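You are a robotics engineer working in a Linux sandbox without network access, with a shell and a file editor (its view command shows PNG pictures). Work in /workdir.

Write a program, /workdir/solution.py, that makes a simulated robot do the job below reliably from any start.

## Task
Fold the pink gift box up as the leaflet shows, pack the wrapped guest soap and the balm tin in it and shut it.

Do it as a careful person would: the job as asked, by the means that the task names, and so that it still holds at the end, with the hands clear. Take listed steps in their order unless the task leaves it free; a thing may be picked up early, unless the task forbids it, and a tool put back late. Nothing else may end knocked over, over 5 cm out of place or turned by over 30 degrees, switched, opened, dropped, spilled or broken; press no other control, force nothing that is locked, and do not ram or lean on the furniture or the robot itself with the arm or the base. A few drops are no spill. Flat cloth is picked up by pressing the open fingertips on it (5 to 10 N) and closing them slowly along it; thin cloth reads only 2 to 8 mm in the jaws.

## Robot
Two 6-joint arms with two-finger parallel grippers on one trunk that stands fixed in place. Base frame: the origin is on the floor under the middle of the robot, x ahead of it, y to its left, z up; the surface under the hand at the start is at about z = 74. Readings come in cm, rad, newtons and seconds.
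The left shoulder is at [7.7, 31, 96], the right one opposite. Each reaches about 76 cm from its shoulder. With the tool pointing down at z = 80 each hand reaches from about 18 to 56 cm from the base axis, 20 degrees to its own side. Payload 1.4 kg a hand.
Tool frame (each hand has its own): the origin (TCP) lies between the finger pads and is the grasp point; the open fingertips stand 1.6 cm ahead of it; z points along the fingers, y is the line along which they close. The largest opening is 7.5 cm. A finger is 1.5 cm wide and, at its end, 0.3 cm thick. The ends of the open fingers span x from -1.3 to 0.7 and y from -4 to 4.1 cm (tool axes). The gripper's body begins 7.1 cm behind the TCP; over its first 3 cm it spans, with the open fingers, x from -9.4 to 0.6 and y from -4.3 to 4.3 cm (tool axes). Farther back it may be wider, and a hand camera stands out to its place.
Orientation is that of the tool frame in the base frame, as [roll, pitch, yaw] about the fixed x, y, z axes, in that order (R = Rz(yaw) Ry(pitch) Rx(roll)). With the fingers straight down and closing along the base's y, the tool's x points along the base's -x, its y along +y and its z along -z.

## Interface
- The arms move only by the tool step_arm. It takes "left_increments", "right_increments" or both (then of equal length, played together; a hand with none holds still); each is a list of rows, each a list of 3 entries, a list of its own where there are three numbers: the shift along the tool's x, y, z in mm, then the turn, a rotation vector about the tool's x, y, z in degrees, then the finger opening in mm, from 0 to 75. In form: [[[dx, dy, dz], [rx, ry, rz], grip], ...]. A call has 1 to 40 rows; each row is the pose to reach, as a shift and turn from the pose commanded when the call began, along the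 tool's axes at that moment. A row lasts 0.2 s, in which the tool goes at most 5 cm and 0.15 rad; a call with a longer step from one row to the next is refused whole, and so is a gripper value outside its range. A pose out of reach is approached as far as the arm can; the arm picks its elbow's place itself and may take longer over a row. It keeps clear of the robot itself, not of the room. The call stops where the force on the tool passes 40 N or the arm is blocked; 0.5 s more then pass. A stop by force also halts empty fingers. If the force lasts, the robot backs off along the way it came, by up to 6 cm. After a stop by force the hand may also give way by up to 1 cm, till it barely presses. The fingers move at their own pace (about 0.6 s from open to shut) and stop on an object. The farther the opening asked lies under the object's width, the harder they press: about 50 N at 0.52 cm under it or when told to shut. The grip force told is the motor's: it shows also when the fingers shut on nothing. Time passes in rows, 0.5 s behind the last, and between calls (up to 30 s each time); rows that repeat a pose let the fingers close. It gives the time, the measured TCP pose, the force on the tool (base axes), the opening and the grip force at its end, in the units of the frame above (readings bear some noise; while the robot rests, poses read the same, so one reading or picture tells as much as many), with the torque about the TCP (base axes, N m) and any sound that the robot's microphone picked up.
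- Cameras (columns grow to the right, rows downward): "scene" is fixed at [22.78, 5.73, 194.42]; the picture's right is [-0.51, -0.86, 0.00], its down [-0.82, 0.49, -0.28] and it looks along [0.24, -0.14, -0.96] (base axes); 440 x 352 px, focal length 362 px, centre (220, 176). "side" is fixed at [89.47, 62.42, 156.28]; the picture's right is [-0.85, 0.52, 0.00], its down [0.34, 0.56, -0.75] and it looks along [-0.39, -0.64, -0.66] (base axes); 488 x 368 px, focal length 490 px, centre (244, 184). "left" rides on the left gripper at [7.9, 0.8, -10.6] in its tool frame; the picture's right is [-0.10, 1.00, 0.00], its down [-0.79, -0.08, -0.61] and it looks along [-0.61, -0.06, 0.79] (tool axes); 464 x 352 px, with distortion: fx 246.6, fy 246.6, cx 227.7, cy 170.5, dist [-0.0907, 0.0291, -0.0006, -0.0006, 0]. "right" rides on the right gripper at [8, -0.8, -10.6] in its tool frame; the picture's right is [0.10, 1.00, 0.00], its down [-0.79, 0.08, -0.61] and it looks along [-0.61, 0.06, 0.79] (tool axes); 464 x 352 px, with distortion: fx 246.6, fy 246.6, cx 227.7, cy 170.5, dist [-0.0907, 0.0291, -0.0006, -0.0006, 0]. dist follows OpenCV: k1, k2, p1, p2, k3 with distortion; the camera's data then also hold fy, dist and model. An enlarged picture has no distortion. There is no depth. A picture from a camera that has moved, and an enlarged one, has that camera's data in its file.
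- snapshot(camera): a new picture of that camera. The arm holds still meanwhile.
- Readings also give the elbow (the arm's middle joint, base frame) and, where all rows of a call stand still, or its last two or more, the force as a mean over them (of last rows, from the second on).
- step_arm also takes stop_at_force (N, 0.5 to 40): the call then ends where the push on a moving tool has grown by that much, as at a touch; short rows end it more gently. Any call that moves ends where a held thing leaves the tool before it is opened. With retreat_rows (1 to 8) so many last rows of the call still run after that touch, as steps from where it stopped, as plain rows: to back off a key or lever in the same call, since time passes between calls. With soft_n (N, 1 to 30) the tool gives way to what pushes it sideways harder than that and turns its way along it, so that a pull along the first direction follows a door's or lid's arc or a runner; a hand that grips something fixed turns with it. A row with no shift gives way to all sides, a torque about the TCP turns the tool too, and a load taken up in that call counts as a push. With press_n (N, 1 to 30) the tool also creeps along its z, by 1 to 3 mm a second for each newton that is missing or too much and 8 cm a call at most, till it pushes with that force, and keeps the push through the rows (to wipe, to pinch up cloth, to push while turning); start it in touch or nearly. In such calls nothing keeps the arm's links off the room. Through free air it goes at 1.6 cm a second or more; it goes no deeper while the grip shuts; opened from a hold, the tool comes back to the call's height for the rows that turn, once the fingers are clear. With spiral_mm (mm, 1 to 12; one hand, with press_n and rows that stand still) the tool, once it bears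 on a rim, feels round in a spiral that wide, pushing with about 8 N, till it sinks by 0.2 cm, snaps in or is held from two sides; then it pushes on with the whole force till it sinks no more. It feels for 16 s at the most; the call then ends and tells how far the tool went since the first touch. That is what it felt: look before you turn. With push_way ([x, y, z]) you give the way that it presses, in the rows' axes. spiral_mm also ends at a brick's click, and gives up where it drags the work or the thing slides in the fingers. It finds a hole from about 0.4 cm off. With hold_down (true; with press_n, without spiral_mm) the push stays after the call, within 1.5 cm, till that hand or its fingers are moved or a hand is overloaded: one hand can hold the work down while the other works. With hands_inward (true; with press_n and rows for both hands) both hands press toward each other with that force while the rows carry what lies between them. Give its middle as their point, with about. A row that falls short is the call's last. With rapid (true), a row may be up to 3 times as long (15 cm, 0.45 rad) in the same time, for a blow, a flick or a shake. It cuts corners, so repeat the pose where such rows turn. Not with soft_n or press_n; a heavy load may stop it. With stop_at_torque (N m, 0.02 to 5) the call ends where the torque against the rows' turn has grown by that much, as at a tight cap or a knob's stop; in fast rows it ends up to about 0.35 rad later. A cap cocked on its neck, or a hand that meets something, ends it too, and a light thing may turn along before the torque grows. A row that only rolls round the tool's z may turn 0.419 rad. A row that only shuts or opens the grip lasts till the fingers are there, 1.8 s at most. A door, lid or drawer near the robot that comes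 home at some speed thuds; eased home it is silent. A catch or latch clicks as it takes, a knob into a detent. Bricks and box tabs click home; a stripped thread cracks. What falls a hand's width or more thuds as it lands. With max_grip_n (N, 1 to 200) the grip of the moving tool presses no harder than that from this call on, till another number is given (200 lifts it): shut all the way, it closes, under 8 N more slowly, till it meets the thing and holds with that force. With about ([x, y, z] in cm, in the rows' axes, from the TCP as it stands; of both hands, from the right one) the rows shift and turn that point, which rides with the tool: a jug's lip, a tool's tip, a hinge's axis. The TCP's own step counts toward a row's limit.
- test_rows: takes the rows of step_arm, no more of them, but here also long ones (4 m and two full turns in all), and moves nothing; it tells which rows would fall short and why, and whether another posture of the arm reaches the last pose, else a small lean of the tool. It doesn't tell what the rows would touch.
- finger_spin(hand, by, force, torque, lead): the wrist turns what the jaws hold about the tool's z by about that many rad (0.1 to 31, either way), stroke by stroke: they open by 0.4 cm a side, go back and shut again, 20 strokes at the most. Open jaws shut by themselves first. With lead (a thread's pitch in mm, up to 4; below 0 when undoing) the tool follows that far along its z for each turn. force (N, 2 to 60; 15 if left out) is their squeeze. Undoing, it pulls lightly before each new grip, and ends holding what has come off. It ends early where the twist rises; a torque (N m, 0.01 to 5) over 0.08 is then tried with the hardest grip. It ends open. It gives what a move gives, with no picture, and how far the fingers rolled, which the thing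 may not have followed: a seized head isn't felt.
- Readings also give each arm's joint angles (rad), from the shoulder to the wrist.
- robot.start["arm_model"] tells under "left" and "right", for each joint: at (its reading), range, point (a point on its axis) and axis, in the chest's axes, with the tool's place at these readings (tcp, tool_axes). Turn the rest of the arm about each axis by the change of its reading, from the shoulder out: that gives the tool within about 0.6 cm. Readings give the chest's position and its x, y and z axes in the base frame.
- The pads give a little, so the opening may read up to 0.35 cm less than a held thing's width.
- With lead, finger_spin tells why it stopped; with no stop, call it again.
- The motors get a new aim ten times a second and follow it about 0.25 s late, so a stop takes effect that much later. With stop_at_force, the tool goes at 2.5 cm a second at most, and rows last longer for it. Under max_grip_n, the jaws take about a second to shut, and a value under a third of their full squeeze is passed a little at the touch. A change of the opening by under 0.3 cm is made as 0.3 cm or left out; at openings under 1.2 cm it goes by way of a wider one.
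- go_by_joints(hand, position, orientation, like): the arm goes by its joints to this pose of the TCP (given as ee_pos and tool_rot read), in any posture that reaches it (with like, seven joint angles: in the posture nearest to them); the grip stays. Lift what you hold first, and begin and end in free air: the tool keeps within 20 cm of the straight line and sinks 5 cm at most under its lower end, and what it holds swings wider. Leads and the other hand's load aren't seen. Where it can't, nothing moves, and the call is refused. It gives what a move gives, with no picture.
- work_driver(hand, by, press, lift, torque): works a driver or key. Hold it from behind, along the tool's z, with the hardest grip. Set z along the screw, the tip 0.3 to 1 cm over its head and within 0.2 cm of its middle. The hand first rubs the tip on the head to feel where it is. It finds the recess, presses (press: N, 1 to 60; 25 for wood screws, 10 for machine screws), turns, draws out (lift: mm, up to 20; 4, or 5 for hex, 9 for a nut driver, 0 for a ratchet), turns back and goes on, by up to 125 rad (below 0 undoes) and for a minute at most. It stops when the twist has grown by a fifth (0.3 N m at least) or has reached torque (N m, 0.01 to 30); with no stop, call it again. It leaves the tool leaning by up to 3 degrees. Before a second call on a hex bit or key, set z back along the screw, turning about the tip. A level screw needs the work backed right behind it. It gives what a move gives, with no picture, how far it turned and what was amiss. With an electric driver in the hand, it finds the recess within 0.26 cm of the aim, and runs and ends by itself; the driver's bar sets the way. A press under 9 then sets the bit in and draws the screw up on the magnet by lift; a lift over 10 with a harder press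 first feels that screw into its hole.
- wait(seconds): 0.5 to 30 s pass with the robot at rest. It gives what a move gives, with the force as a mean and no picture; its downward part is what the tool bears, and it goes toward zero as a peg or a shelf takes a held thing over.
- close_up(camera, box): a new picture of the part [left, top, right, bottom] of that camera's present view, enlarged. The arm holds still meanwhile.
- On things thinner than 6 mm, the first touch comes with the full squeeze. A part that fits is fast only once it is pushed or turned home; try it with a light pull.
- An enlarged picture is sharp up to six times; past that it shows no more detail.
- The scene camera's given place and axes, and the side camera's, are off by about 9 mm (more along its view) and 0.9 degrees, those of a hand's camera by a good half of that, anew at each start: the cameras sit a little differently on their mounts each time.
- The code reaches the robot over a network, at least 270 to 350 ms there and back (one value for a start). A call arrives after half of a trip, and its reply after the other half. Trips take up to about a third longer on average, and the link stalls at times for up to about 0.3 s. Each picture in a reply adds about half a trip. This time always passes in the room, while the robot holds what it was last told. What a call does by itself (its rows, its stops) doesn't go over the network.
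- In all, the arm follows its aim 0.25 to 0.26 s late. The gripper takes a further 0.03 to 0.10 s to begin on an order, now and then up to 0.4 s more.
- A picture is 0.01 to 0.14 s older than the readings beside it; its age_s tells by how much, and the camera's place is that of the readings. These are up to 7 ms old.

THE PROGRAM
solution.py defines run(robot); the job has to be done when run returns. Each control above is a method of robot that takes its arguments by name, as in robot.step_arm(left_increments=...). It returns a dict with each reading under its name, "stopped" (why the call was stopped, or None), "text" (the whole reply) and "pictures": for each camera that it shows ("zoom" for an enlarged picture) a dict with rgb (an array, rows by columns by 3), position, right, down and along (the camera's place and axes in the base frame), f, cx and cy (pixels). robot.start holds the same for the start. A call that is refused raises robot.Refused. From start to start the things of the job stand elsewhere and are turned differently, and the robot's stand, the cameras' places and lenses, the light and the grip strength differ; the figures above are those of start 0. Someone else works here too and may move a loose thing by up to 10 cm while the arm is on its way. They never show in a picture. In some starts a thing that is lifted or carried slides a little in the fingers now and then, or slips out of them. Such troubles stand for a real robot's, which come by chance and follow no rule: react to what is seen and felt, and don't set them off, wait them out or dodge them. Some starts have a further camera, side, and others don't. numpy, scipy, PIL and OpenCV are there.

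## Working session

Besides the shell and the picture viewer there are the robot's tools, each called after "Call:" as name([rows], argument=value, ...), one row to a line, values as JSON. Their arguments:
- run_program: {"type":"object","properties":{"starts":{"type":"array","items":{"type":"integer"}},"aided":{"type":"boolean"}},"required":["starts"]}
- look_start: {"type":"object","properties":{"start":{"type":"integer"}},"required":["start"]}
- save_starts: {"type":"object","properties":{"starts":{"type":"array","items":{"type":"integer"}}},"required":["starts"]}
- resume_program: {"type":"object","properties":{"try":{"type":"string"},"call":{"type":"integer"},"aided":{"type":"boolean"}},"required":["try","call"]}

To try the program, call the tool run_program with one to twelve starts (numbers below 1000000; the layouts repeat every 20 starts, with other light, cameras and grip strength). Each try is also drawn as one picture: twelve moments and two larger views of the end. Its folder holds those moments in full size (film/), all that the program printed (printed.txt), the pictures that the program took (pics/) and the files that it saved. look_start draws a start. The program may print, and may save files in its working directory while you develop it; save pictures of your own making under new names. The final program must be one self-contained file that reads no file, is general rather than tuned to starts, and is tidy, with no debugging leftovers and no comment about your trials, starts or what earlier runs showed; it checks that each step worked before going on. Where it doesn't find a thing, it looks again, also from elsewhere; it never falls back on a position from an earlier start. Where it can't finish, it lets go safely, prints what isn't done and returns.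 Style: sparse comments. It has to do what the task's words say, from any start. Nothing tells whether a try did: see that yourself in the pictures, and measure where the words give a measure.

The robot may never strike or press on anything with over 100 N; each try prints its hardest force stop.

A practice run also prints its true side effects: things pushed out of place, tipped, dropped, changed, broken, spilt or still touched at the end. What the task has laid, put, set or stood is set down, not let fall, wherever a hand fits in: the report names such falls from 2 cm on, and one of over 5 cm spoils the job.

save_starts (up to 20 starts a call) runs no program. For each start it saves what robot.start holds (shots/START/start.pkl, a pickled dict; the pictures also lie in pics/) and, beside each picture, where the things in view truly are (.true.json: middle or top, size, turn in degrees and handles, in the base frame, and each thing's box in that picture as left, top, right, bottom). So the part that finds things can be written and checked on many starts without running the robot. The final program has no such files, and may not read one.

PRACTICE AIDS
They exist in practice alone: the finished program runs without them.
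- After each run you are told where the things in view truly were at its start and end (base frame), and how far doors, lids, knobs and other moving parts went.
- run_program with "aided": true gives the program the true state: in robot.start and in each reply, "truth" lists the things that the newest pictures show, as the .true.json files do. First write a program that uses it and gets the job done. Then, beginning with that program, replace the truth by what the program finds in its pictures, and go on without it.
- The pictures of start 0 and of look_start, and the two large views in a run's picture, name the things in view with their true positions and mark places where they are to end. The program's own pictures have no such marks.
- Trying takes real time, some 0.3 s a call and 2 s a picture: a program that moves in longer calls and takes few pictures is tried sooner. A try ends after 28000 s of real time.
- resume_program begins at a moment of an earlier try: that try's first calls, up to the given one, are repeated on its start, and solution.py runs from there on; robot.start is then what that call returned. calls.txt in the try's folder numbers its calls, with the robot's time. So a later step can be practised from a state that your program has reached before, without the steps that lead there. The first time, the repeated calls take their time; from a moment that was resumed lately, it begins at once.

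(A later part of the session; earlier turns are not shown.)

```bash
cd /workdir && cat src/50_rig.py src/55_plan.py
```

```text
def hand_points(width):
    parts = hand_hulls(width)
    return np.concatenate([np.unique((p[:, None] + p[None]).reshape(-1, 3) / 2, axis=0) for p in parts])


HAND = hand_points(7.5)


def beam_gap(poses):
    """The room between hands at these poses and the beam or the shoulders on it."""
    points = np.einsum('...ij,nj->...ni', poses[..., :3, :3], HAND) + poses[..., None, :3, 3]
    points[..., 1] = abs(points[..., 1])
    return np.min([norm(np.maximum(0, np.maximum(block.min(0) - points, points - block.max(0))), axis=-1).min(-1)
                   for block in (BEAM, SHOULDER)], 0)


def row_count(A, B, pace, turn):
    way = twist(inv(A) @ B)
    return max(norm(way[:3]) / pace, np.degrees(norm(way[3:])) / turn)


def lowest(T):
    return apply(T, HAND)[:, 2].min() - TABLE


class Rig:
    """Moves the arms and takes pictures, allowing for the errors of arms and cameras."""

    def __init__(self, robot):
        self.robot = robot
        self.left, self.right = self.arms = Arm(robot.start, 'left'), Arm(robot.start, 'right')
        scene = robot.start['pictures']['scene']
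        self.scene_picture, self.scene_pose = scene, camera_pose(scene)
        self.heard = self.stopped = ''

    def other(self, arm):
        return self.right if arm is self.left else self.left

    def play(self, rows, free=False, **options):
        """Runs a row of steps with each arm; False if the motion was cut short."""
        orders = {arm: [(arm.aim, arm.step.grip)] for arm in rows}
        for i in range(max(len(steps) for steps in rows.values())):
            steps = {arm: r[min(i, len(r) - 1)] for arm, r in rows.items()}
            ends = {arm: (orders[arm][-1][0], arm.order(step)) for arm, step in steps.items()}
            count = int(max(row_count(*e, 4.7, 8.2) for e in ends.values())) + 1
            for arm, step in steps.items():
                orders[arm] += [(blend(*ends[arm], (n + 1) / count), step.grip) for n in range(count)]
                arm.step = step
        for first in range(1, len(orders[arm]), 40):
            arguments = dict(options)
            for arm, all_rows in orders.items():
                part = all_rows[first:first + 40]
                ways = [(twist(inv(arm.aim) @ T), grip) for T, grip in part]
                arguments[arm.name + '_increments'] = [
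                    [(10 * w[:3]).tolist(), np.degrees(w[3:]).tolist(), float(np.clip(10 * grip, 0, 75))]
                    for w, grip in ways]
                arm.aim = part[-1][0]
            reply = self.robot.step_arm(**arguments)
            self.heard, self.stopped = self.heard + reply['text'], reply['stopped'] or ''
            for arm in self.arms:
                arm.note(reply)
            if reply['stopped'] or 'out of reach' in reply['text']:
                for arm in orders:
                    arm.forget_aim()
                return False
        for arm in orders if free else ():
            arm.aim = blend(arm.aim, arm.read, 0.6)
        return True

    def move(self, paths, pace=2.0, turn=6.0, hold=1, **options):
        """Takes each hand through its steps on straight lines, in time with the other hand."""
        rows = {arm: [arm.step] for arm in paths}
        for i in range(max(len(path) for path in paths.values())):
            legs = {}
            for arm, path in paths.items():
                a, b = rows[arm][-1], path[min(i, len(path) - 1)]
                legs[arm] = a, Step(b.pose, a.grip if b.grip is None else b.grip, b.force, b.torque)
            count = int(max(max(row_count(a.pose, b.pose, pace, turn), norm(a.force - b.force) / 2.5)
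                            for a, b in legs.values())) + 1
            for arm, (a, b) in legs.items():
                rows[arm] += [a.toward(b, (n + 1) / count) for n in range(count)]
        return self.play({arm: r[1:] + r[-1:] * hold for arm, r in rows.items()}, **options)

    def route(self, arm, goal, clear):
        """Poses that lead through the air to the goal, with the hand that high over the table on the way."""
        def raised(T, height):
            best = T
            for rise in np.arange(1, height - lowest(T) + 1):
                for back in range(12):
                    inward = (arm.shoulder - T[:3, 3]) * (1, 1, 0)
                    higher = shift(*(inward / norm(inward) * back + (0, 0, rise))) @ T
                    if arm.joints(higher)[1] > 0.02:
                        best = higher
                        break
            return best

        start = arm.step.pose
        for height in np.arange(clear, 36, 3):
            a, b = raised(start, height), raised(goal, height)
            qa, qb = arm.joints(a)[0], arm.joints(b)[0]
            across = [arm.chain(qa + t * (qb - qa))[0] @ TIP for t in np.linspace(0, 1, 9)[1:-1]]
            ends = min(beam_gap(start), beam_gap(goal), 2.5)
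            if beam_gap(np.array(across)).min() >= ends and min(map(lowest, across)) > clear - 2:
                break
        return [a, *across, b, goal]

    def travel(self, goals, clear=10.0):
        """Brings each hand to its step by way of the given height."""
        for _ in range(2):
            rows = {}
            for arm, goal in goals.items():
                poses = [arm.step.pose, *self.route(arm, goal.pose, clear)]
                time = np.cumsum([0] + [row_count(A, B, 3.8, 7) + 1e-6 for A, B in zip(poses, poses[1:])])
                marks = np.interp(np.linspace(0, time[-1], int(time[-1]) + 2)[1:-1], time, np.arange(len(time)))
                rows[arm] = [Step(blend(poses[int(m)], poses[int(m) + 1], m % 1), goal.grip if m > 1 else arm.step.grip)
                             for m in marks] + [goal] * 3
            if self.play(rows, free=True):
                return
        raise Trouble('an arm could not get where it was sent')

    def look(self, arm):
        view = View(self.robot.snapshot(camera=arm.name)['pictures'][arm.name], arm.camera())
        view.hide(arm.hulls(own_view=True) + self.other(arm).hulls() + [BEAM])
        return view

    def look_down(self, centre=None, size=50.0):
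        """A view from the scene camera, enlarged to that size around a point."""
        if centre is None:
            picture = self.robot.snapshot(camera='scene')['pictures']['scene']
        else:
            whole = View(self.scene_picture, self.scene_pose)
            frame = np.array([whole.w, whole.h])
            half = frame / 2 * min(1, whole.f * size / whole.depth(centre) / whole.h)
            middle = np.clip(whole.project(np.asarray(centre)), half, frame - half)
            picture = self.robot.close_up(camera='scene', box=[*map(float, middle - half), *map(float, middle + half)])
            picture = picture['pictures']['zoom']
        view = View(picture, self.scene_pose)
        view.hide(self.left.hulls() + self.right.hulls() + [BEAM], 2)
        return view

    def rest_pose(self, arm):
        return Step(pose(rz(20 * arm.side) @ ry(-20) @ DOWN, (33, 48 * arm.side, TABLE + 20)), 7.5)

    def rest(self, *arms, clear=10.0):
        self.travel({arm: self.rest_pose(arm) for arm in arms or self.arms}, clear)


class Calibration:
    """Learns the errors of both arms and all cameras from pictures of the flat blank and of the fingertips."""

    def __init__(self, rig):
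        self.rig, self.sights, self.tips = rig, [], []
        self.scene_start = camera_pose(rig.scene_picture)

    def run(self):
        rig = self.rig
        self.blank, score = find_blank(rig.look_down())
        if score < 0.4:
            raise Trouble('the flat box was not found')
        centre = apply(box_axes(self.blank), (4, 0, 0))
        if not self.sight(None, rig.look_down(centre, 56)):
            raise Trouble('the flat box was not seen clearly')
        for arm in rig.right, rig.left:
            good = 0
            for goal in self.viewpoints(arm, centre):
                rig.travel({arm: Step(goal, 7.5)}, 7)
                if self.sight(arm, rig.look(arm)):
                    good += 1
                    if good == 1:
                        self.see_fingers(arm, goal)
                    if good < 3:
                        self.solve()
            rig.rest(arm)
            if good < 4:
                raise Trouble('the %s camera did not see the flat box' % arm.name)
        return self.solve()

    def viewpoints(self, arm, centre):
        goals, k = [], -arm.side
        for yaw, tilt, lean, distance in ((10, 10, 0, 32), (0, 0, 20, 27), (0, 40, 10, 25), (45, 15, -10, 25),
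                                          (90, 5, 10, 27), (90, 30, 15, 28), (60, 35, 20, 27)):
            R = rx(k * tilt) @ ry(-lean) @ rz(k * yaw) @ DOWN
            eye = pose(R) @ inv(TIP) @ arm.mount
            T = pose(R, centre - eye[:3, 3] - distance * eye[:3, 2])
            T = shift(z=max(0, 6 - lowest(T))) @ T
            moves = cuboid(range(-16, 17, 2), range(-24, 25, 2), range(0, 13, 3))
            poses = np.array([shift(*m) @ T for m in moves[np.argsort(norm(moves, axis=1))]])
            poses = poses[arm.joints(poses)[1] > 0.12]
            goals += [P for P in poses[:200] if beam_gap(P) > 3.5][:1]
        return goals

    def sight(self, arm, view):
        seen, _ = find_blank(view, self.blank)
        if sum(a is arm for a, *_ in self.sights) >= 2:
            seen = self.blank
        H = locate_camera(view, seen)
        if H is not None:
            scatter = inv(H) / 4 + np.diag([0.03] * 3 + [0.001] * 3) ** 2
            posture = (arm.q, arm.loads(arm.q)) if arm else None
            self.sights.append((arm, posture, inv(view.T) @ box_axes(seen), np.linalg.cholesky(inv(scatter)).T))
        return H is not None

    def see_fingers(self, arm, goal):
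        for grip, box, k in (7.5, [110, 110, 200, 190], -1), (7.5, [255, 110, 345, 190], 1), (0, [185, 110, 275, 190], 0):
            if grip != arm.step.grip:
                self.rig.move({arm: [Step(goal, grip)]}, hold=4)
            ray = fingertip_ray(self.rig.robot.close_up(camera=arm.name, box=box)['pictures']['zoom'])
            if ray is not None:
                self.tips.append((arm, (0.6, k * (arm.width / 2 + 0.13), 1.4), ray))

    def solve(self):
        """Fits all errors at once; returns the blank's place."""
        arms, blank = self.rig.arms, self.blank
        scatter = np.r_[ERROR_SPREAD, ERROR_SPREAD, [1.0] * 3, [0.016] * 3, 10, 10, 10]

        def unpack(x):
            x = x * scatter
            return (dict(zip(arms, x[:42].reshape(2, 21) + USUAL_ERROR)), self.scene_start @ nudge(x[42:48]),
                    {key: blank[key] + d for key, d in zip(('x', 'y', 'yaw'), x[48:])})

        def misfit(x):
            errors, scene, state = unpack(x)
            to_box, parts = inv(box_axes(state)), [x]
            for arm, posture, box_seen, weight in self.sights:
                eye = scene
                if arm:
                    eye = arm.true_tool(posture[0], errors[arm], posture[1]) @ arm.mount @ nudge(errors[arm][15:])
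                parts.append(weight @ twist(box_seen @ to_box @ eye))
            for arm, tip, ray in self.tips:
                p = apply(inv(arm.mount @ nudge(errors[arm][15:])), tip)
                parts.append((p[:2] / p[2] - ray) / 0.002)
            return np.concatenate(parts)

        fit = least_squares(misfit, np.zeros(len(scatter)), method='lm', max_nfev=4 * len(scatter), diff_step=None)
        errors, self.rig.scene_pose, self.blank = unpack(fit.x)
        for arm in arms:
            arm.error = errors[arm]
        self.misfit = np.sqrt(np.mean(fit.fun ** 2))
        return self.blank


# ---------------------------------------------------------------- choosing hand poses
# Each kind of room is scored so that 1 is ample and 0 is none.

UP = np.array([0, 0, 1.0])
TURNS = np.array([rz(azimuth) @ ry(-tilt) @ rz(spin - azimuth) @ DOWN
                  for tilt, n in ((0, 1), (12, 6), (24, 12), (36, 16), (48, 20), (60, 24), (72, 24))
                  for azimuth in np.arange(n) * 360 / n for spin in range(0, 360, 18)])


def any_turn(point):
    poses = np.tile(shift(*point), (len(TURNS), 1, 1))
    poses[:, :3, :3] = TURNS
    return poses


def card_gap(points, state):
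    columns = np.ascontiguousarray(points.reshape(-1, 3).T, np.float32)
    square = np.full(columns.shape[1], np.inf, np.float32)
    for T, (normals, limits) in zip(inv(panel_frames(state)), BOUNDS):
        planes = np.float32(np.r_[T[2:3], normals @ T[:2] - limits[:, None] * T[3]])
        beyond = planes[:, :3] @ columns + planes[:, 3:]
        square = np.minimum(square, beyond[0] ** 2 + beyond[1:].max(0).clip(0) ** 2)
    return np.sqrt(square).reshape(points.shape[:-1]) - CARD / 2


def block_gap(points, block):
    middle, half = block.mean(0), np.ptp(block, axis=0) / 2
    return np.sqrt(sum((abs(points[..., i] - middle[i]) - half[i]).clip(0) ** 2 for i in range(3)))


def robot_room(arm, poses, grip, others):
    """The room that each pose leaves to the joints' limits, to the robot's trunk and to other things."""
    centres, radii = arm.balls(poses, grip)
    mirrored = np.concatenate([centres[..., :1], abs(centres[..., 1:2]), centres[..., 2:]], -1)
    trunk = np.minimum(block_gap(mirrored, BEAM), block_gap(mirrored, SHOULDER)) - radii
    things = np.full(len(poses), 2.0)
    if others is not None:
        sizes = np.ceil(others[:, 3] / 0.5) * 0.5
        distance = np.min([cKDTree(others[sizes == size, :3]).query(centres, distance_upper_bound=size + 10)[0] - size
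                           for size in np.unique(sizes)], 0)
        things = np.minimum(((distance - radii).min(1) - 0.5) / 2.5, 2)
    things = np.minimum(things, (arm.table.gap(centres) - radii).min(1) / 2)
    return np.array([arm.joints(poses)[1] / 0.25, (trunk.min(1) - 0.5) / 3, things])


def rooms(arm, poses, grip, states, others=None, spare=0.0, force=0 * UP):
    """As robot_room, and also the room to the card and the table."""
    room = robot_room(arm, arm.told(poses, force, 0 * UP), grip, others)
    if norm(force) > 1:
        room = np.minimum(room, robot_room(arm, poses, grip, others))
        room[0] = np.minimum(room[0], (0.36 - arm.give(arm.joints(poses)[0], force, 0 * UP)[1]) / 0.1)
    centres, radii = arm.balls(poses, grip)
    hand = hand_balls(grip)
    behind = np.r_[-hand[:, 2], [20] * (len(radii) - len(hand))]
    gap = np.min([centres[..., 2] - TABLE] + [card_gap(centres, state) for state in states], 0) - radii
    card = (gap + 0.3) / (np.clip(0.15 * behind, 0.2, 1.5) + spare)
    return np.r_[room, [card[:, (behind > 1.2) | (spare > 0)].min(1)]]


def strain(room):
    return np.exp(-3 * np.clip(room, -3, 1.3)).sum(0)


class Way:
    """A stage of a motion: the poses that would do, the box's states meanwhile, the opening and the pushes."""

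    def __init__(self, poses, states, grip=0.0, pushes=(), turn=28.0, extra=0.0):
        self.poses, self.states, self.grip, self.pushes, self.turn = np.array(poses), states, grip, pushes, turn
        self.force = sum((force for force, _ in pushes), 0 * UP)
        self.extra = extra + 0.01 * norm(np.cross(self.poses[:, :3, 2], self.force), axis=1)

    def step(self, T):
        step = Step(T, self.grip)
        for force, point in self.pushes:
            step = step.push(force, T[:3, 3] if point is None else point)
        return step


def choose(arm, ways, others=None):
    """The steps through the ways that leave the most room, and the least room of each kind at each of them."""
    stages = []
    for way in ways:
        room = arm.joints(way.poses)[1]
        keep = (room > 0.03) | (len(room) < 100) | (room == room.max())
        poses, room = way.poses[keep], rooms(arm, way.poses[keep], way.grip, way.states, others, force=way.force)
        total, link = strain(room) + way.extra[keep], None
        if stages:
            before, _, so_far, _ = stages[-1]
            trace = before[:, :3, :3].reshape(-1, 9) @ poses[:, :3, :3].reshape(-1, 9).T
            angle = np.degrees(np.arccos(np.clip((trace - 1) / 2, -1, 1)))
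            sums = so_far[:, None] + 0.003 * angle + 0.1 * np.maximum(angle - way.turn, 0) ** 2
            total, link = total + sums.min(0), sums.argmin(0)
        stages.append((poses, room, total, link))
    i, steps, report = np.argmin(total), [], []
    for way, (poses, room, _, link) in zip(ways[::-1], stages[::-1]):
        steps.insert(0, way.step(poses[i]))
        report.insert(0, room[:, i])
        i = None if link is None else link[i]
    return steps, np.array(report)


def swept(arm, steps):
    """The balls of an arm at all these steps, thinned out."""
    balls = []
    for step in steps:
        centres, radii = arm.balls(np.array([step.pose, arm.told(step.pose, step.force, step.torque)]), step.grip)
        balls += [np.c_[c, radii] for c in centres]
    balls = np.concatenate(balls)
    return balls[np.unique(np.round(balls / (1.5, 1.5, 1.5, 0.7)), axis=0, return_index=True)[1]]


def crossings(paths, grip, state):
    """Whether the fingers pass through the card anywhere along each of these rows of poses."""
    balls = hand_balls(grip)
    points, crossed = spread(paths, balls[balls[:, 2] > -6, :3]), np.zeros(len(paths), bool)
    for T, (normals, limits) in zip(panel_frames(state), BOUNDS):
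        local = (points - T[:3, 3]) @ T[:3, :3]
        a, b = local[:, :-1], local[:, 1:]
        at = np.nonzero(a[..., 2] * b[..., 2] < 0)
        met = a[at] + (b[at] - a[at]) * (a[at][:, 2] / (a[at][:, 2] - b[at][:, 2]))[:, None]
        crossed[at[0][(met[:, :2] @ normals.T - limits).max(1) < 0.4]] = True
    return crossed


def way_out(arm, T, grip, state, others):
    """Poses that lead from T into open air on two straight lines, with the most room."""
    if rooms(arm, T[None], grip, [state], others, 4.0)[2:].min() > 1:
        return [T]
    moves = np.r_[BALL[BALL[:, 2] >= 0], [-T[:3, 2]], 0.6 * BALL[BALL[:, 2] >= 0] - T[:3, 2]]
    moves /= norm(moves, axis=1)[:, None]
    best = [(0.0, [T])]
    for length in 3, 6.5:
        paths = np.array([[shift(*t * length * move) @ way[-1] for t in (0, 0.3, 0.6, 1)] for _, way in best for move in moves])
        room = rooms(arm, paths[:, 1:].reshape(-1, 4, 4), grip, [state], others, length / 4)
        cost = (strain(room) + 5 * (room[0] < 0.2)).reshape(-1, 3) @ (1, 1, 2) + 20 * crossings(paths, grip, state)
        cost += np.repeat([cost for cost, _ in best], len(moves)) - 0.03 * np.tile(moves @ (UP - T[:3, 2]), len(best))
        best = [(cost[i], best[i // len(moves)][1] + [paths[i, -1]]) for i in np.argsort(cost)[:3]]
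    return best[0][1]


def route(arm, start, goal, grip, state, others):
    """Poses that lead through the air from one step to another."""
    leave, arrive = (way_out(arm, step.pose, step.grip, state, others) for step in (start, goal))
    qa, qb = arm.joints(leave[-1])[0], arm.joints(arrive[-1])[0]
    t = np.linspace(0, 1, 17)[1:-1, None]
    random, bends, best = np.random.default_rng(0), np.zeros((1, 2, 6)), None
    for scatter in (0.5, 0.4, 0.25, 0.15, 0.1):
        qs = qa + t * (qb - qa) + bends[:, :1] * np.sin(np.pi * t) + bends[:, 1:] * np.sin(2 * np.pi * t)
        poses = arm.chain(np.clip(qs, arm.range[:, 0] + 0.15, arm.range[:, 1] - 0.15).reshape(-1, 6))[0] @ TIP
        room = rooms(arm, poses, grip, [state], others, 1.5)
        room, poses = room.reshape(4, len(bends), -1), poses.reshape(len(bends), -1, 4, 4)
        room[0] *= 3
        room[3, crossings(poses, grip, state), 0] = -0.5
        i = np.argmin(strain(room).sum(1) + 0.2 * (bends ** 2).sum((1, 2)))
        best, least = poses[i], room[1:, i].min()
        if least > 0.75:
            break
        bends = bends[i] + scatter * random.normal(size=(40, 2, 6)) * (np.arange(40) > 0)[:, None, None] * [[1], [0.4]]
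    if least < 0.2:
        raise Trouble('no free way was found for the %s arm' % arm.name)
    return leave, list(best), arrive[::-1]


def watch_step(arm, points, state, others, scene_eye, heading, slope=42):
    """A step from which the hand's camera sees the points, and that leaves the scene camera's view of them free."""
    centre = (points.min(0) + points.max(0)) / 2
    ideal = 15 + 1.25 * norm(points - centre, axis=1).max()
    eye = inv(TIP) @ arm.mount
    sight = eye[:3, :3] @ (0, -sin(14), cos(14))
    miss = np.degrees(np.arccos(np.clip(TURNS @ sight @ (rz(heading) @ ry(slope))[:, 0], -1, 1)))
    near, distances = np.argsort(miss)[:500], ideal * np.array([0.8, 1, 1.2])
    poses = np.concatenate([any_turn(centre)[near] @ shift(*-(eye[:3, 3] + d * sight)) for d in distances])
    cost = np.tile((miss[near] / 35) ** 2, 3) + np.repeat([0.2, 0, 0.15], len(near))
    keep = np.argsort(cost + 10 * np.maximum(0, 0.2 - arm.joints(poses)[1]))[:300]
    poses, cost = poses[keep], cost[keep]
    centres, radii = arm.balls(poses, 7.5)
    rays = points[::1 + len(points) // 24] - scene_eye
    rays /= norm(rays, axis=1)[:, None]
    aside = np.sum((centres - scene_eye) ** 2, -1)[..., None] - ((centres - scene_eye) @ rays.T) ** 2
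    hidden = (aside < (radii[:, None] + 1.5) ** 2).any(1).mean(1)
    return Step(poses[np.argmin(cost + 3 * hidden + 4 * strain(rooms(arm, poses, 7.5, [state], others, 4.0)))], 7.5)
```

```bash
cd /workdir && cat src/60_moves.py
```

```text
# ---------------------------------------------------------------- the moves that fold a crease

MOMENT = {'front': 29, 'back': 29, 'lid': 26, 'tuck': 25, 'ear': 11, 'wing': 17, 'outer': 20, 'top': 18, 'inner': 18}


def moment(name):
    """The moment in N cm that keeps a crease folding."""
    return MOMENT[name.split()[-1].rstrip('LR')]


def rest_after(angle):
    """Where a crease comes to rest that has been folded this far."""
    return np.interp(angle, (15, 26, 45, 110, 126, 142, 153, 180), (0, 6, 18, 53, 63, 79, 92, 120))


def on_panel(state, name, u, v):
    """Axes on a panel's outer face, with z pointing through the card."""
    return panel_frames(state)[NAMES.index(name)] @ shift(u, v, -CARD / 2)


def poke(state, name, uv, force=0.0, off=0.0, down=0.0):
    """A way that puts the shut fingertips on a panel's outer face, or so far off it; down bends the push downward."""
    T = on_panel(state, name, *uv)
    point, push = apply(T, (0, 0, -0.3 - off)), T[:3, 2] - down * UP
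    return Way(any_turn(point), [state], 0, [(force * push / (push @ T[:3, 2]), point)])


def reloading(now, angle):
    """The share of the full moment that it takes to bring a crease from its rest to this angle."""
    return min(1, 0.1 + (angle - now) / (15 + 0.75 * abs(now)))


def push_ways(state, name, spots, angles, sway=0.0):
    """Pushes a standing flap through the given angles and lets it come back; the finger slides between two spots."""
    _, pivot, axis, _ = PANELS[name]
    now, top = state.get(name, 0), angles[-1]
    rest = rest_after(top)

    def way(angle, load=0.0, off=0.0):
        u, v = (np.interp(angle, (0, 75), values) for values in zip(*spots))
        lever = abs(axis[0] * (v - pivot[1]) - axis[1] * (u - pivot[0]))
        folds = {**state, name: angle, 'lid': state.get('lid', 0) + sway * load * cos(angle)}
        return poke(folds, name, (u, v), load * moment(name) / lever, off)

    ways = [way(now, off=1.2), way(now)] + [way(a, reloading(now, a)) for a in angles if a > now + 5]
    return ways + [way(rest + t * (top - rest), t) for t in (0.6, 0.25, 0)] + [way(rest, off=1.5)]


def ear_ways(state, name):
    j, k = -1 if 'front' in name else 1, 1 if name[-1] == 'L' else -1
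    angles = [0, 25, 50, 75, 100, 120, 140] + ([163] if j < 0 else [158, 175])
    return push_ways(state, name, [(8.4 * j, 12.3 * k), (7.5 * j, 12.3 * k)], angles)


def wing_ways(state, k):
    return push_ways(state, 'wing' + SIDES[k], [(17.8, 12.1 * k)] * 2, (25, 50, 75, 100, 120, 140, 158, 174), 5)


def wall_ways(state, name, v):
    """Pushes a raised wall over, presses it nearly flat on the floor and lets it come back."""
    now, back = state[name], name == 'back'

    def way(angle, torque=0.0, off=0.0):
        lever = np.interp(angle, (100, 130), (6.3, 7.2) if back else (4.8, 5.9))
        return poke({**state, name: angle}, name, ((5.65 + lever) * (1 if back else -1), v), torque / lever, off,
                    np.interp(angle, (125, 141), (0, 0.8)))

    over = [way(now, off=1.2), way(now)]
    over += [way(a, 0.9 * reloading(now, a) * moment(name)) for a in (60, 75, 90, 105, 118, 130) if a > now + 5]
    flat = [way(150, 100), way(156, 140), way(158, 165), way(150, 70)] if back else [way(148, 80), way(150, 100), way(146, 55)]
    return over + [way(141, 55)], flat + [way(138, 20), way(120, 9), way(100, 2), way(88), way(88, off=1.5)]


EDGES = {'front': ('front', (-12.45, 0), 180, 6.8, {}),
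         'back': ('tuck', (29.4, 0), 0, 23.75, {'lid': 11, 'tuck': 4}),
         'outerL': ('innerL', (0, 23), 90, 14.2, {'topL': 7, 'innerL': 6}),
         'outerR': ('innerR', (0, -23), -90, 14.2, {'topR': 7, 'innerR': 6})}


def raise_ways(state, name, v=0.0, top=100.0):
    """Gets a finger under the edge of a flap that lies on the table, lifts the flap and lets it come back."""
    panel, uv, outward, lever, give = EDGES[name]
    uv, weight = np.add(uv, (0, v)), moment(name) / lever
    level = (on_panel({**state, name: 0}, panel, *uv) @ pose(rz(outward)))[:3, :3]

    def way(angle, out, tilts, inward=0.0, up=0.0, leans=(0,), rise=0.0):
        load, grip = max(0, up / weight), np.interp(angle, (20, 45), (7.2, 3.2))
        folds = {**state, name: angle, **{key: state.get(key, 0) + load * a for key, a in give.items()}}
        E = on_panel(folds, panel, *uv) @ pose(rz(outward))
        point = apply(E, (out, 0, 0.05)) + rise * UP
        turns = [(flip, lean, tilt) for flip in (-1, 1) for lean in leans for tilt in np.atleast_1d(tilts)]
        poses = [pose(level @ rx(lean) @ ry(tilt) @ rz(90 * flip) @ DOWN, point) @ shift(y=flip * grip / 2)
                 for flip, lean, tilt in turns]
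        return Way(poses, [folds if angle > 10 else {**folds, name: -5}], grip,
                   [(E[:3, :3] @ (-inward, 0, up), point)], 20, [0.001 * (abs(lean) - tilt) for _, lean, tilt in turns])

    free, some, steep = range(-40, 41, 10), (-10, 0, 10), (55,) if name == 'front' else (46, 54)
    grab, slant = 3.0 + 0.85 * weight, 4.0
    seat = [way(0, 1.5, slant), way(0, 1.5, slant, 0, -2.5), way(0, 1, slant, 2, -2.5), way(0, -0.3, slant, grab, -2.5)]
    if lever * sin(state[name]) > 0.6:
        ways = [way(0, 2.5, steep, leans=some, rise=2)] + [way(0, out, steep, push, -1.5, some) for out, push in ((2, 0), (-0.4, 2.5))]
    else:
        ways = [way(0, 1.5, slant, rise=2), *seat, way(0, -0.4, 22, grab, -2), way(0, -0.4, 40, grab, -2), way(0, -0.2, 40, 0, -1),
                way(0, 1.5, 36, rise=0.4), way(0, 1.5, 20, rise=0.4), *seat]
        ways += [way(0, -0.4, tilts, grab, -2, some) for tilts in (22, 38, steep)]
    ways += [way(4, -1.2, steep, grab + 0.4 * weight, weight / 2, some)]
    rest = rest_after(top)
    for a in np.arange(20, top + 1, 20):
        ways.append(way(a, -1.8, steep if a < 30 else (38, 46, 54), 0.7 * weight * max(0, 1.3 - a / 60), weight, free))
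    ways += [way((top + rest) / 2, -1.8, (38, 46, 54), 0, weight / 2, free),
             way(rest - 3, -1.8, (30, 38, 46, 54), leans=free), way(rest - 3, 1.5, (30, 38, 46, 54), leans=free)]
    ways[-1].states = ways[-2].states = [{**state, name: rest}]
    return ways


def hold_way(states, spots, force):
    """Presses the box down at one of the spots."""
    poses = np.concatenate([any_turn(apply(box_axes(states[0]), spot)) for spot in spots])
    return Way(poses, states, 0, [(-force * UP, None)])


def floor_spots(us, vs):
    return cuboid(us, vs, (CARD,))


def drag_ways(states, uv):
    """Slides the flat blank through these places with a fingertip pressed on it."""
    points = [apply(box_axes(state), (*uv, CARD)) for state in states]
    upright = TURNS[:, 2, 2] < -cos(40)

    def way(i, rise=0.0, force=0 * UP):
        poses = any_turn(points[i] + rise * UP)[upright]
        digging = np.maximum(0, poses[:, :2, 2] @ force[:2])
        return Way(poses, [states[i]], 0, [(force, None)], 12, digging + 0.2 * poses[:, 2, 2])

    ways = [way(0, 2), way(0), way(0, 0, -4 * UP)]
    ways += [way(i, 0, 2.2 * d / (norm(d) + 0.1) - 4 * UP) for i, d in enumerate(np.diff(points, axis=0), 1)]
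    return ways + [way(-1), way(-1, 3)]


def wall_grips(state, v, depth=2.0):
    """Hand poses that pinch the front wall from above."""
    T = on_panel(state, 'front', -12.45 + depth, v) @ shift(z=CARD / 2)
    return np.array([T @ pose(ry(90) @ rz(90) @ ry(lean) @ rz(spin)) for lean in range(-45, 46, 15) for spin in (0, 180)])


def off_wall(state):
    """The shift that draws the fingers up off the front wall."""
    return shift(*-3.6 * on_panel(state, 'front', 0, 0)[:3, 0])


def pinch_way(states, vs, force):
    """Holds the box down by its front wall and keeps that upright."""
    poses = np.concatenate([wall_grips({**states[0], 'front': 89.3}, v, 2.5) for v in vs])
    return Way(poses, [{**state, 'front': 89.3} for state in states], 2.5, [(-force * UP, None)])


def upright_ways(state, k):
    """Stands the back wall up by a push on the wing."""
    now = state['back']
    angles = [(now, 1.5), *((a, 0) for a in np.linspace(now, 99, 4)), (93, 0), (87, 0), (87, 1.5)]
    return [poke({**state, 'back': a}, 'wing' + SIDES[k], (18.0, 10.0 * k), 0, off) for a, off in angles]


def roll_ways(state, k):
    """Rolls a raised side over its ears: one finger turns the inner wall down, the other backs the outer wall."""
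    outer, top, inner = (name + SIDES[k] for name in ('outer', 'top', 'inner'))
    B = box_axes(state) @ pose(rz(90 * k))
    level, crease = B[:3, :3], apply(B, (8.82, 0, 0))

    def way(wall, fold, load=0.0, off=0.0):
        tilt = min(62, np.interp(fold, (10, 45, 70, 95, 115, 135, 150), (62, 55, 40, 25, 12, 4, 0)) + 90 - wall)
        folds = {**state, outer: wall, top: min(90, 0.8 * fold), inner: fold - min(90, 0.8 * fold)}
        T = on_panel(folds, inner, -0.8, k * np.interp(fold, (0, 90), (19.6, 20.6)))
        point, force, inward = apply(T, (0, 0, -off)), load * T[:3, 2], on_panel(folds, outer, 0, 0)[:3, 2]
        grip = min(7.0, ((point - crease) @ inward + 0.2 + off) / cos(tilt + wall - 90))
        grip = grip if fold > 30 else np.interp(wall, (45, 90), (1, 6.5))
        backing = max(0, 26 + np.cross(point - crease, force) @ level[:, 1]) / 6.5 * (fold > 60 and load > 0)
        poses = [pose(level @ ry(tilt) @ rx(lean) @ rz(90 * flip) @ DOWN, point) @ shift(y=-flip * grip / 2)
                 for flip in (-1, 1) for lean in k * np.arange(-40, 1, 8)]
        return Way(poses, [folds if fold < 30 else {**state, outer: 0, top: 0, inner: 0}], grip,
                   [(force, point), (backing * inward, crease + 6.5 * np.cross(level[:, 1], inward))], 25)

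    now, begun = state[outer], state[top] + state[inner]
    ways = [way(now, begun, 0, 1.8), way(now, begun), way((now + 90) / 2, begun + 1, 1), way(90, begun + 7, 2.5)]
    ways += [way(90, fold, 4.2) for fold in (45, 70, 95, 115, 135, 150, 162) if fold > begun + 15]
    return ways + [astride(state, k)]


def astride(state, k):
    """Puts the fingers to either side of a rolled wall."""
    B = box_axes(state) @ pose(rz(90 * k), (-0.8, 8.5 * k, 2.3))
    poses = [B @ pose(rx(lean) @ rz(90 * flip) @ DOWN) for flip in (-1, 1) for lean in k * np.arange(-40, 1, 8)]
    return Way(poses, [{**state, **{name + SIDES[k]: 90 for name in ('outer', 'top', 'inner')}}], 1.6, turn=8)


def strip_way(state, k):
    """Presses on the top of a rolled wall."""
    B = box_axes(state)
    poses = any_turn(apply(B, (-0.5, 8.3 * k, 7.25)))
    return Way(poses, [state], 0, [(-30 * UP, None)], extra=0.3 * (1 - abs(poses[:, :3, 0] @ B[:3, 1])))


def rim_spots(k):
    return cuboid((-2, 0, 2), (8.45 * k,), (7.1,))


def brush(state, v, facing, force=0.0, slope=0.0, off=0.0):
    """Sets the side of the shut fingers against the tuck's edge; it faces, and pushes, so many degrees downward."""
    B = box_axes(state)[:3, :3]
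    ends, roots = cuboid((0.6, -0.6), (-0.3, 0.3), (0,)), cuboid((0.6, -3.8), (-1.6, 1.6), (-5,))
    normal, push = (B @ ry(a)[:, 0] for a in (facing, slope))
    point = on_panel(state, 'tuck', 29.4, v)[:3, 3] - off * normal
    marks, ridges = ((TURNS @ rows.T).transpose(0, 2, 1) for rows in (0.6 * ends + 0.4 * roots, roots - ends))
    first = np.arange(len(TURNS)), np.argmax(marks @ normal, 1)
    ridge = ridges[first] @ B
    miss = abs(np.degrees(np.arctan2(ridge[:, 0], ridge[:, 2])) - facing)
    good = (miss < 8) & (abs(ridge[:, 1]) < 0.7 * ridge[:, 2])
    poses = [pose(R, point - mark) for R, mark in zip(TURNS[good], marks[first][good])]
    return Way(poses, [{**state, 'tuck': state['tuck'] + 20}], 0, [(force * push, point)], 15, 0.01 * miss[good])


def tuck_ways(state, v):
    """Brings the tuck down on the front wall, bends it over that wall and folds it on while the lid comes back up."""
    def way(lid, tuck, *push, **off):
        return brush({**state, 'lid': lid, 'tuck': tuck, 'wingL': 90, 'wingR': 90}, v, *push, **off)

    lid, tuck = state['lid'], state.get('tuck', 0)
    ways = [way(lid, tuck, 35, off=1.5), way(lid, tuck, 35)]
    ways += [way(a, tuck + 3, 35, 2.5, 125 - a) for a in (60, 75, 86) if a > lid + 5]
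    ways += [way(88, 18, 35, 6.2, 48), way(87, 36, 30, 6, 25), way(84, 56, 20, 5.3, 5), way(78, 76, 12, 4.6, 2),
             way(66, 89, 10, 4.4, 6), way(54, 94, 10, 4.4, 10), way(45, 102, 12, 4.4, 14)]
    return ways + [way(45, 85, 15, 2.2, 15), way(47, 60, 20), way(47, 50, 20, off=1.5)]


def tuck_in_ways(state, v, tilt=28):
    """One finger folds the creased tuck under the lid; the other presses the lid down till the box is shut."""
    level = box_axes(state)[:3, :3] @ rz(180)
    across = level @ ry(tilt) @ (-1, 0, 0)

    def way(lid, tuck, push=0.0, press=0.0, grip=None, off=0.0, holding=True):
        folds = {**state, 'lid': lid, 'tuck': tuck, 'wingL': 90, 'wingR': 90}
        T, top = on_panel(folds, 'tuck', 27.3, v), on_panel(folds, 'lid', 20.3, v)
        low = apply(T, (0, 0, -0.15 - off)) if holding else apply(top, (0, 0, -0.1 - off)) - grip * across
        grip = grip or (top[:3, 3] - low) @ top[:3, 2] / (across @ top[:3, 2])
        poses = [pose(level @ ry(tilt) @ rx(lean) @ rz(90 * flip) @ DOWN, low + grip / 2 * across)
                 for flip in (-1, 1) for lean in range(-40, 41, 8)]
        return Way(poses, [folds], grip, [(push * T[:3, 2], low), (press * top[:3, 2], low + grip * across)], 12)

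    lid, tuck = state['lid'], state['tuck']
    ways = [way(lid, tuck, grip=6, off=1.5), way(lid, tuck, grip=6), way(52, 72, 2.4, 0, 6), way(52, 88, 4.2, 0, 6),
            way(52, 102, 5.8, 0, 6), way(52, 114, 6.2, 0, 5.5), way(54, 115, 6.2, 1.5), way(60, 114, 6, 3), way(66, 111, 5, 4)]
    return ways + [way(lid, 95, 0, press, 7, off, False)
                   for lid, press, off in ((68, 4, 0), (80, 7, 0), (91, 10, 0), (93, 13, 0), (89, 1, 0), (88, 0, 2))]


def lid_ways(state):
    """Presses the lid home."""
    angles = [(state['lid'], 0, 1.5), (state['lid'], 0, 0), (76, 4, 0), (84, 6, 0), (92, 9, 0), (93, 12, 0), (90, 2, 0), (88, 0, 0), (88, 0, 2)]
    return [poke({**state, 'lid': a, 'tuck': 95}, 'lid', (21.8, 0), force, off, 0.5) for a, force, off in angles]


def lower_ways(state, v):
    """Brings the lid down by its tuck, wings inside, so that it stays half shut."""
    def way(lid, force=0.0, off=0.0):
        return poke({**state, 'lid': lid, 'tuck': state.get('tuck', 0) + 2 * force, 'wingL': 90, 'wingR': 90},
                    'tuck', (28.1, v), force, off)

    now = state.get('lid', 0)
    ways = [way(now, off=1.5), way(now)] + [way(a, 1.8) for a in (15, 30, 45, 60, 75, 87) if a > now + 7]
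    return ways + [way(70, 0.6), way(52), way(50, off=1.5)]


# ---------------------------------------------------------------- the gifts
# A gift's pose lies at the middle of its underside, with x along its length.

class Gift:
    def __init__(self, name, size, berth, turns):
        self.name, self.size, self.berth, self.turns = name, np.array(size), berth, turns
        self.pose = None

    def corners(self):
        return apply(self.pose, cuboid((-0.5, 0.5), (-0.5, 0.5), (0, 1)) * self.size)

    def picks(self):
        """Hand poses that grip it where it lies, for each of the grips."""
        return np.array([self.pose @ pose(rz(turn)) for turn in self.turns])[None] @ GRIPS[:, None]

    def places(self, state):
        """Hand poses that hold it in its berth in the box, for each of the grips."""
        turns = range(0, 360, 90) if len(self.turns) == 2 else self.turns
        return np.array([box_axes(state) @ pose(rz(turn), (*self.berth, CARD)) for turn in turns])[None] @ GRIPS[:, None]


TILTS = cuboid(range(-36, 37, 6), (-10, -5, 0, 5, 10), (0,))
GRIPS = np.array([pose(rx(roll) @ ry(lean) @ DOWN, (0, 0, 0.4 + 0.6 * sin(abs(lean)) + 2.5 * sin(abs(roll))))
                  for lean, roll, _ in TILTS])
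GRIP_COST = 0.3 * (TILTS[:, 0] / 36) ** 2 + 0.6 * (TILTS[:, 1] / 10) ** 2


def ferry(pick, place, state):
    """Hand poses that take a gift low over the table, over the box's wall and above its berth."""
    B = box_axes(state)
    start, end = (apply(inv(B), T[:3, 3]) for T in (pick, place))
    stops = [start, end]
    if start[0] > -6 and (abs(start[:2]) > (6, 9)).any():
        stops.insert(1, np.array([-1.5, 21 * np.sign(start[1]), 0]))
    points = np.concatenate([np.linspace(a, b, 7)[1:] for a, b in zip(stops, stops[1:])])
    points = np.r_[[start], points]
    beside = norm(np.maximum(abs(points[:, :2]) - (5.8, 9), 0), axis=1)
    points[:, 2] = end[2] + np.interp(beside, (6, 11), (8.6, 3.6))
    turn = np.degrees(rvec(place[:3, :3] @ pick[:3, :3].T)[2])
    return np.array([pose(rz(turn * min(1, i / 6)) @ pick[:3, :3], p) for i, p in enumerate(apply(B, points))])
```

```bash
cd /workdir && cat src/70_job.py
```

```text
# ---------------------------------------------------------------- handling the box

PLACE = ('x', 'y', 'yaw')


def paced(poses, grips):
    """Steps at an even pace along a row of poses."""
    time = np.cumsum([0] + [row_count(A, B, 3.5, 7) + 1e-6 for A, B in zip(poses, poses[1:])])
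    marks = np.interp(np.linspace(0, time[-1], int(time[-1]) + 2)[1:], time, np.arange(len(time))) - 1e-9
    return [Step(blend(poses[int(m)], poses[int(m) + 1], m % 1), grips[int(m) + 1]) for m in marks]


def place_of(state):
    return np.array([state[key] for key in PLACE])


class Task:
    """A hand's ways, and where, how hard and during how many of them the other hand holds the box down."""

    def __init__(self, worker, ways, spots=None, held=None, force=17.0):
        self.worker, self.ways, self.spots, self.held, self.force = worker, ways, spots, held, force


class Bench:
    """Knows the state of the box, moves it about and works on it with both hands."""

    def __init__(self, rig, blank, table):
        self.rig, self.table, self.holds = rig, table, {}
        self.state = self.seen = {**dict.fromkeys(NAMES[1:], 0.0), **blank}
        self.left, self.right = rig.arms
        self.left.table = self.right.table = table

    def hand(self, k):
        return self.left if k > 0 else self.right

    def expect(self, **changes):
        self.state = {**self.state, **changes}

    def at(self, place):
        return {**self.state, **dict(zip(PLACE, place))}

    def in_the_way(self, arm):
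        other = self.rig.other(arm)
        return swept(other, [other.step])

    def go(self, arm, goal):
        """Takes a hand through the air to a step."""
        for margin in 0.5, 1.5, 2.5:
            grip, others = min(arm.step.grip, goal.grip), self.in_the_way(arm) + (0, 0, 0, margin)
            leave, across, arrive = route(arm, arm.step, goal, grip, self.state, others)
            rows = paced(leave + across + arrive[:1], [arm.step.grip] * len(leave) + [grip] * (len(across) - 1) + [goal.grip] * 2)
            if self.rig.play({arm: rows + rows[-1:] * 2}, free=True) and self.settle(arm, arrive[1:], goal):
                return
        raise Trouble('the %s arm could not get where it was sent' % arm.name)

    def settle(self, arm, poses, goal):
        for _ in range(3):
            if not poses and norm((arm.now() - goal.pose)[:3, 3]) < 0.3:
                break
            if not self.rig.move({arm: [Step(T, goal.grip) for T in poses or [goal.pose]]}, free=True):
                return False
            poses = []
        return True

    def rest(self, *arms):
        for arm in arms:
            goal = self.rig.rest_pose(arm)
            if norm(goal.pose - arm.step.pose) > 1:
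                self.go(arm, goal)

    def gather(self, goals):
        """Takes the hands to their steps, one after the other."""
        first, second = goals
        if robot_room(first, goals[first].pose[None], goals[first].grip, self.in_the_way(first))[2] < 0.6:
            self.rest(second)
        for arm in first, second:
            self.go(arm, goals[arm])

    def views(self):
        """Pictures of the box from both sides and from above."""
        points = np.concatenate(panel_corners(self.state) + panel_corners(self.seen))
        for arm in sorted(self.rig.arms, key=lambda arm: -arm.step.pose[2, 3]):
            self.go(arm, watch_step(arm, points, self.state, self.in_the_way(arm), self.rig.scene_pose[:3, 3], -60 * arm.side))
        centre = (points.min(0) + points.max(0)) / 2
        return [self.rig.look_down(centre, 10 + 1.8 * norm(points - centre, axis=1).max()), *map(self.rig.look, self.rig.arms)]

    def footing(self, places):
        """The room that the box leaves at each place to other things, to the robot and to the table's edge."""
        points = place_points(panel_frames(self.at((0, 0, 0))), RIM_PANEL, np.c_[RIM_UV, 0 * RIM_PANEL])[::5] - TABLE * UP
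        axes = np.array([box_axes(self.at(place)) for place in places])
        points, floor = spread(axes, points), spread(axes, OUTLINES[0])
        return np.min([self.table.gap(points, 1.0).min(1) / 3, (points[..., 0].min(1) - 9) / 3,
                       block_gap(points, BEAM).min(1) / 2, (1 - self.table.outside(0, floor).max(1)) / 3], 0)

    def between(self, place):
        now = place_of(self.state)
        return [self.at(p) for p in np.linspace(now, place, 3 + int(abs(place[2] - now[2]) / 15))]

    def drag(self, place):
        """Slides the blank toward a place with a fingertip of each hand."""
        now = place_of(self.state)
        legs = np.ceil(abs(place[2] - now[2]) / 52)
        if legs > 1:
            stops = cuboid(range(28, 46, 2), range(-30, -5, 3), (now[2] + (place[2] - now[2]) / legs,))
            room = [self.footing(np.r_[np.linspace(now, stop, 5)[1:], np.linspace(stop, place, 5)[1:]]) for stop in stops]
            place = stops[np.argmin(strain(np.transpose(room)) + 0.01 * np.sum((stops[:, :2] - (38, -21)) ** 2, 1))]
        states = self.between(place)
        spots = np.array([(0, 19), (0, -19), (0, 12), (0, -12), (0, 0), (-9, 11), (-9, -11), (-9, 0),
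                          (9, 11), (9, -11), (9, 0), (18, 4), (18, -4), (26, 0)])
        spots = spots[spots[:, 0] <= (0 if self.state['back'] > 5 else 30)]
        spots = spots[spots[:, 0] >= (0 if self.state['front'] > 5 else -30)]
        tracks = np.array([apply(box_axes(state), np.c_[spots, np.zeros(len(spots))]) for state in states])
        overhang = np.maximum(0, 2 + self.table.outside(0, tracks).max(0))
        awkward = [np.maximum(0, norm(tracks - arm.shoulder, axis=-1).max(0) - 60) + np.maximum(0, 27 - tracks[..., 0].min(0))
                   + 3 * overhang for arm in self.rig.arms]
        apart = tracks[:, :, None] - tracks[:, None]
        score = (2 * np.minimum(norm(apart[0], axis=-1), 26) + np.minimum(apart[..., 1].min(0), 16)
                 - 3 * (awkward[0][:, None] + awkward[1]))
        best = (-np.inf, None)
        for pair in np.argsort(-score, axis=None)[:6]:
            paths, others, least = {}, None, np.inf
            for arm, i in zip(self.rig.arms, np.unravel_index(pair, score.shape)):
                paths[arm], room = choose(arm, drag_ways(states, spots[i]), others)
                others, least = swept(arm, paths[arm][::2]), min(least, room.min())
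            best = max(best, (least, paths), key=lambda option: option[0])
            if least > 0.7:
                break
        self.gather({arm: path[0] for arm, path in best[1].items()})
        self.confirm()
        self.state = states[-1]
        self.must(best[1], pace=1.0)

    def carry(self, place):
        """Slides the box toward a place by its front wall, as far as one grip will do."""
        states = self.between(place)
        states[1:] = [{**state, 'front': 90} for state in states[1:]]
        poses = np.array([np.concatenate([wall_grips(state, v) for v in (-4, 0, 4)]) for state in states])
        options = []
        for arm in self.rig.arms:
            room = np.array([rooms(arm, p, 2.5, [state]) for p, state in zip(poses, states)])
            room = np.minimum.accumulate(np.minimum(room, rooms(arm, off_wall(states[0]) @ poses[0], 2.5, states[:1])))
            worth = np.arange(len(states))[:, None] / len(states) - 3 * strain(room.transpose(1, 0, 2))
            n, i = np.unravel_index(np.argmax(worth[1:]), worth[1:].shape)
            options.append((worth[n + 1, i], arm, poses[:n + 2, i]))
        _, arm, poses = max(options, key=lambda option: option[0])
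        self.rest(self.rig.other(arm))
        self.go(arm, Step(off_wall(self.state) @ poses[0], 2.5))
        self.confirm()
        self.must({arm: [Step(poses[0], 2.5)]}, pace=1.0)
        self.must({arm: [Step(poses[0], 0)]}, hold=4)
        self.state = states[len(poses) - 1]
        self.must({arm: [Step(T) for T in poses]}, pace=1.2, turn=4, hold=2)
        self.must({arm: [*[Step(poses[-1], 2.5)] * 4, Step(off_wall(self.state) @ poses[-1])]})

    def plan(self, task):
        """The worker's steps, the holder's step and the room that they leave."""
        steps, room = choose(task.worker, task.ways)
        if task.spots is None:
            return steps, None, room
        states = sorted((way.states[0] for way in task.ways[:task.held]), key=lambda state: sum(state.values()))
        states = list({tuple(round(state[name] / 25) for name in NAMES[1:]): state for state in states}.values())
        hold = (hold_way if np.ndim(task.spots) == 2 else pinch_way)(states, task.spots, task.force)
        (hold,), hold_room = choose(self.rig.other(task.worker), [hold], swept(task.worker, steps[:task.held]))
        return steps, hold, np.r_[room, hold_room]

    def ease(self, tasks, place):
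        """The least room that the tasks have with the box at a place."""
        return min((self.plan(task)[2] + (0, 0, 0.25, 0.5)).min() for task in tasks(self.at(place)))

    def station(self, tasks, usual):
        """A place near the usual one at which the tasks have room, and that room."""
        offsets = cuboid(range(-8, 9, 2), range(-12, 13, 3), (-24, -12, 0, 12, 24))
        places = usual + offsets
        cost = 0.12 * np.sum((offsets / (4, 6, 14)) ** 2, 1) + strain(self.footing(places)[None])
        keep = np.argsort(cost)[:150]
        places, cost = places[keep], cost[keep]
        moves = np.array([box_axes(self.at(place)) for place in places]) @ inv(box_axes(self.at(places[0])))
        for task in tasks(self.at(places[0])):
            steps = self.plan(task)[0][::3]
            room = robot_room(task.worker, (moves[:, None] @ [step.pose for step in steps]).reshape(-1, 4, 4), 4.0, None)
            cost += 0.3 * strain(room.reshape(3, len(places), -1).min(2))
        best = (-np.inf, None)
        for _ in range(7):
            place = places[np.argmin(cost)]
            room = min(self.ease(tasks, place), self.footing([place])[0])
            best = max(best, (room - 0.02 * norm((place - usual) / (4, 6, 14)), place), key=lambda option: option[0])
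            if room > 0.55:
                break
            cost += np.exp(-np.sum(((places - place) / (3, 4, 14)) ** 2, 1)) * (1 + 100 * (places == place).all(1))
        return best

    def bring(self, tasks, usual):
        """Moves the box till the tasks have room."""
        goal = None
        for _ in range(7):
            now = place_of(self.state)
            room = self.ease(tasks, now) if abs(now[2] - usual[2]) < 30 else -9
            if room > 0.35 and (abs(now - usual) < (9, 13, 12)).all():
                return
            if goal is None:
                best, goal = self.station(tasks, np.array(usual, float))
            if room > best - 0.15 or room > 0.35 and abs(now[2] - goal[2]) < 9 or (abs(now - goal) < (0.8, 1, 3)).all():
                return
            (self.carry if self.state['front'] > 50 else self.drag)(goal)
            self.observe()
        raise Trouble('the box could not be moved into reach')

    def must(self, paths, **options):
        """Moves the hands; card that slips out from between the fingers is no reason to stop."""
        for _ in range(3):
            if self.rig.move(paths, **options):
                return
            if 'left the tool' not in self.rig.stopped or 'max_grip_n' in options:
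                break
            paths = {arm: path[-1:] for arm, path in paths.items()}
        raise Trouble('a move was cut short')

    def begin(self, task):
        """Plans a task, brings both hands to it and holds the box down; returns the worker's steps."""
        holder = self.rig.other(task.worker)
        steps, hold, _ = self.plan(task)
        if np.ndim(task.spots) == 2:
            path = [Step(shift(z=2.5) @ hold.pose, 0), Step(hold.pose), hold]
            self.leave = path[1::-1]
        else:
            T = on_panel(self.state, 'front', 0, 0) @ inv(on_panel({**self.state, 'front': 89.3}, 'front', 0, 0)) @ hold.pose
            hold.grip = 0
            path = [Step(off_wall(self.state) @ T, 2.5), Step(T), *[Step(T, 0)] * 4, Step(hold.pose), hold]
            self.leave = [Step(hold.pose), *[Step(hold.pose, 2)] * 3, Step(shift(z=3.6) @ hold.pose)]
        self.gather({holder: path[0], task.worker: steps[0]})
        self.confirm()
        self.holds = {holder: hold}
        self.must({holder: path[1:]}, pace=0.8)
        return steps[1:]

    def follow(self, worker, steps, pace=0.8, feel=False):
        """Plays the worker's steps; with feel, its push grows where the hand lags and shrinks where it leads."""
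        scale = 1.0
        for step in steps:
            step = Step(step.pose, step.grip, scale * step.force, scale * step.torque)
            level = step.force * (1, 1, 0)
            brace = -level * max(0, 1 - 4 / (norm(level) + 1e-6))
            paths = {holder: [hold.push(brace, hold.pose[:3, 3])] for holder, hold in self.holds.items()}
            self.must({worker: [step], **paths}, pace=pace, hold=0)
            if feel and norm(step.force) > 1:
                way = step.force / norm(step.force)
                lead = (worker.told(step.pose, step.force, step.torque) - worker.told(step.pose, 0 * UP, 0 * UP))[:3, 3]
                lag = (step.pose - worker.now())[:3, 3] @ way
                scale = np.clip(scale + 0.5 * lag / max(lead @ way, 1.5), 0.6, 1.4)

    def let_go(self):
        for holder in self.holds:
            self.must({holder: self.leave})
        self.holds = {}

    def work(self, task, feel=False, **result):
        steps = self.begin(task)
        self.expect(**result)
        self.follow(task.worker, steps, feel=feel)
        self.let_go()

    def back_off(self):
        """Takes both hands clear after a motion was cut short."""
        self.holds = {}
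        for arm in self.rig.arms:
            arm.forget_aim()
        self.rig.move({arm: [Step(arm.step.pose, max(arm.step.grip, min(arm.width + 1.2, 7.5)))] for arm in self.rig.arms}, hold=3)
        for arm in self.rig.arms:
            self.rig.move({arm: [Step(T) for T in way_out(arm, arm.now(), arm.step.grip, self.state, self.in_the_way(arm))]}, hold=3)
            arm.forget_aim()
```

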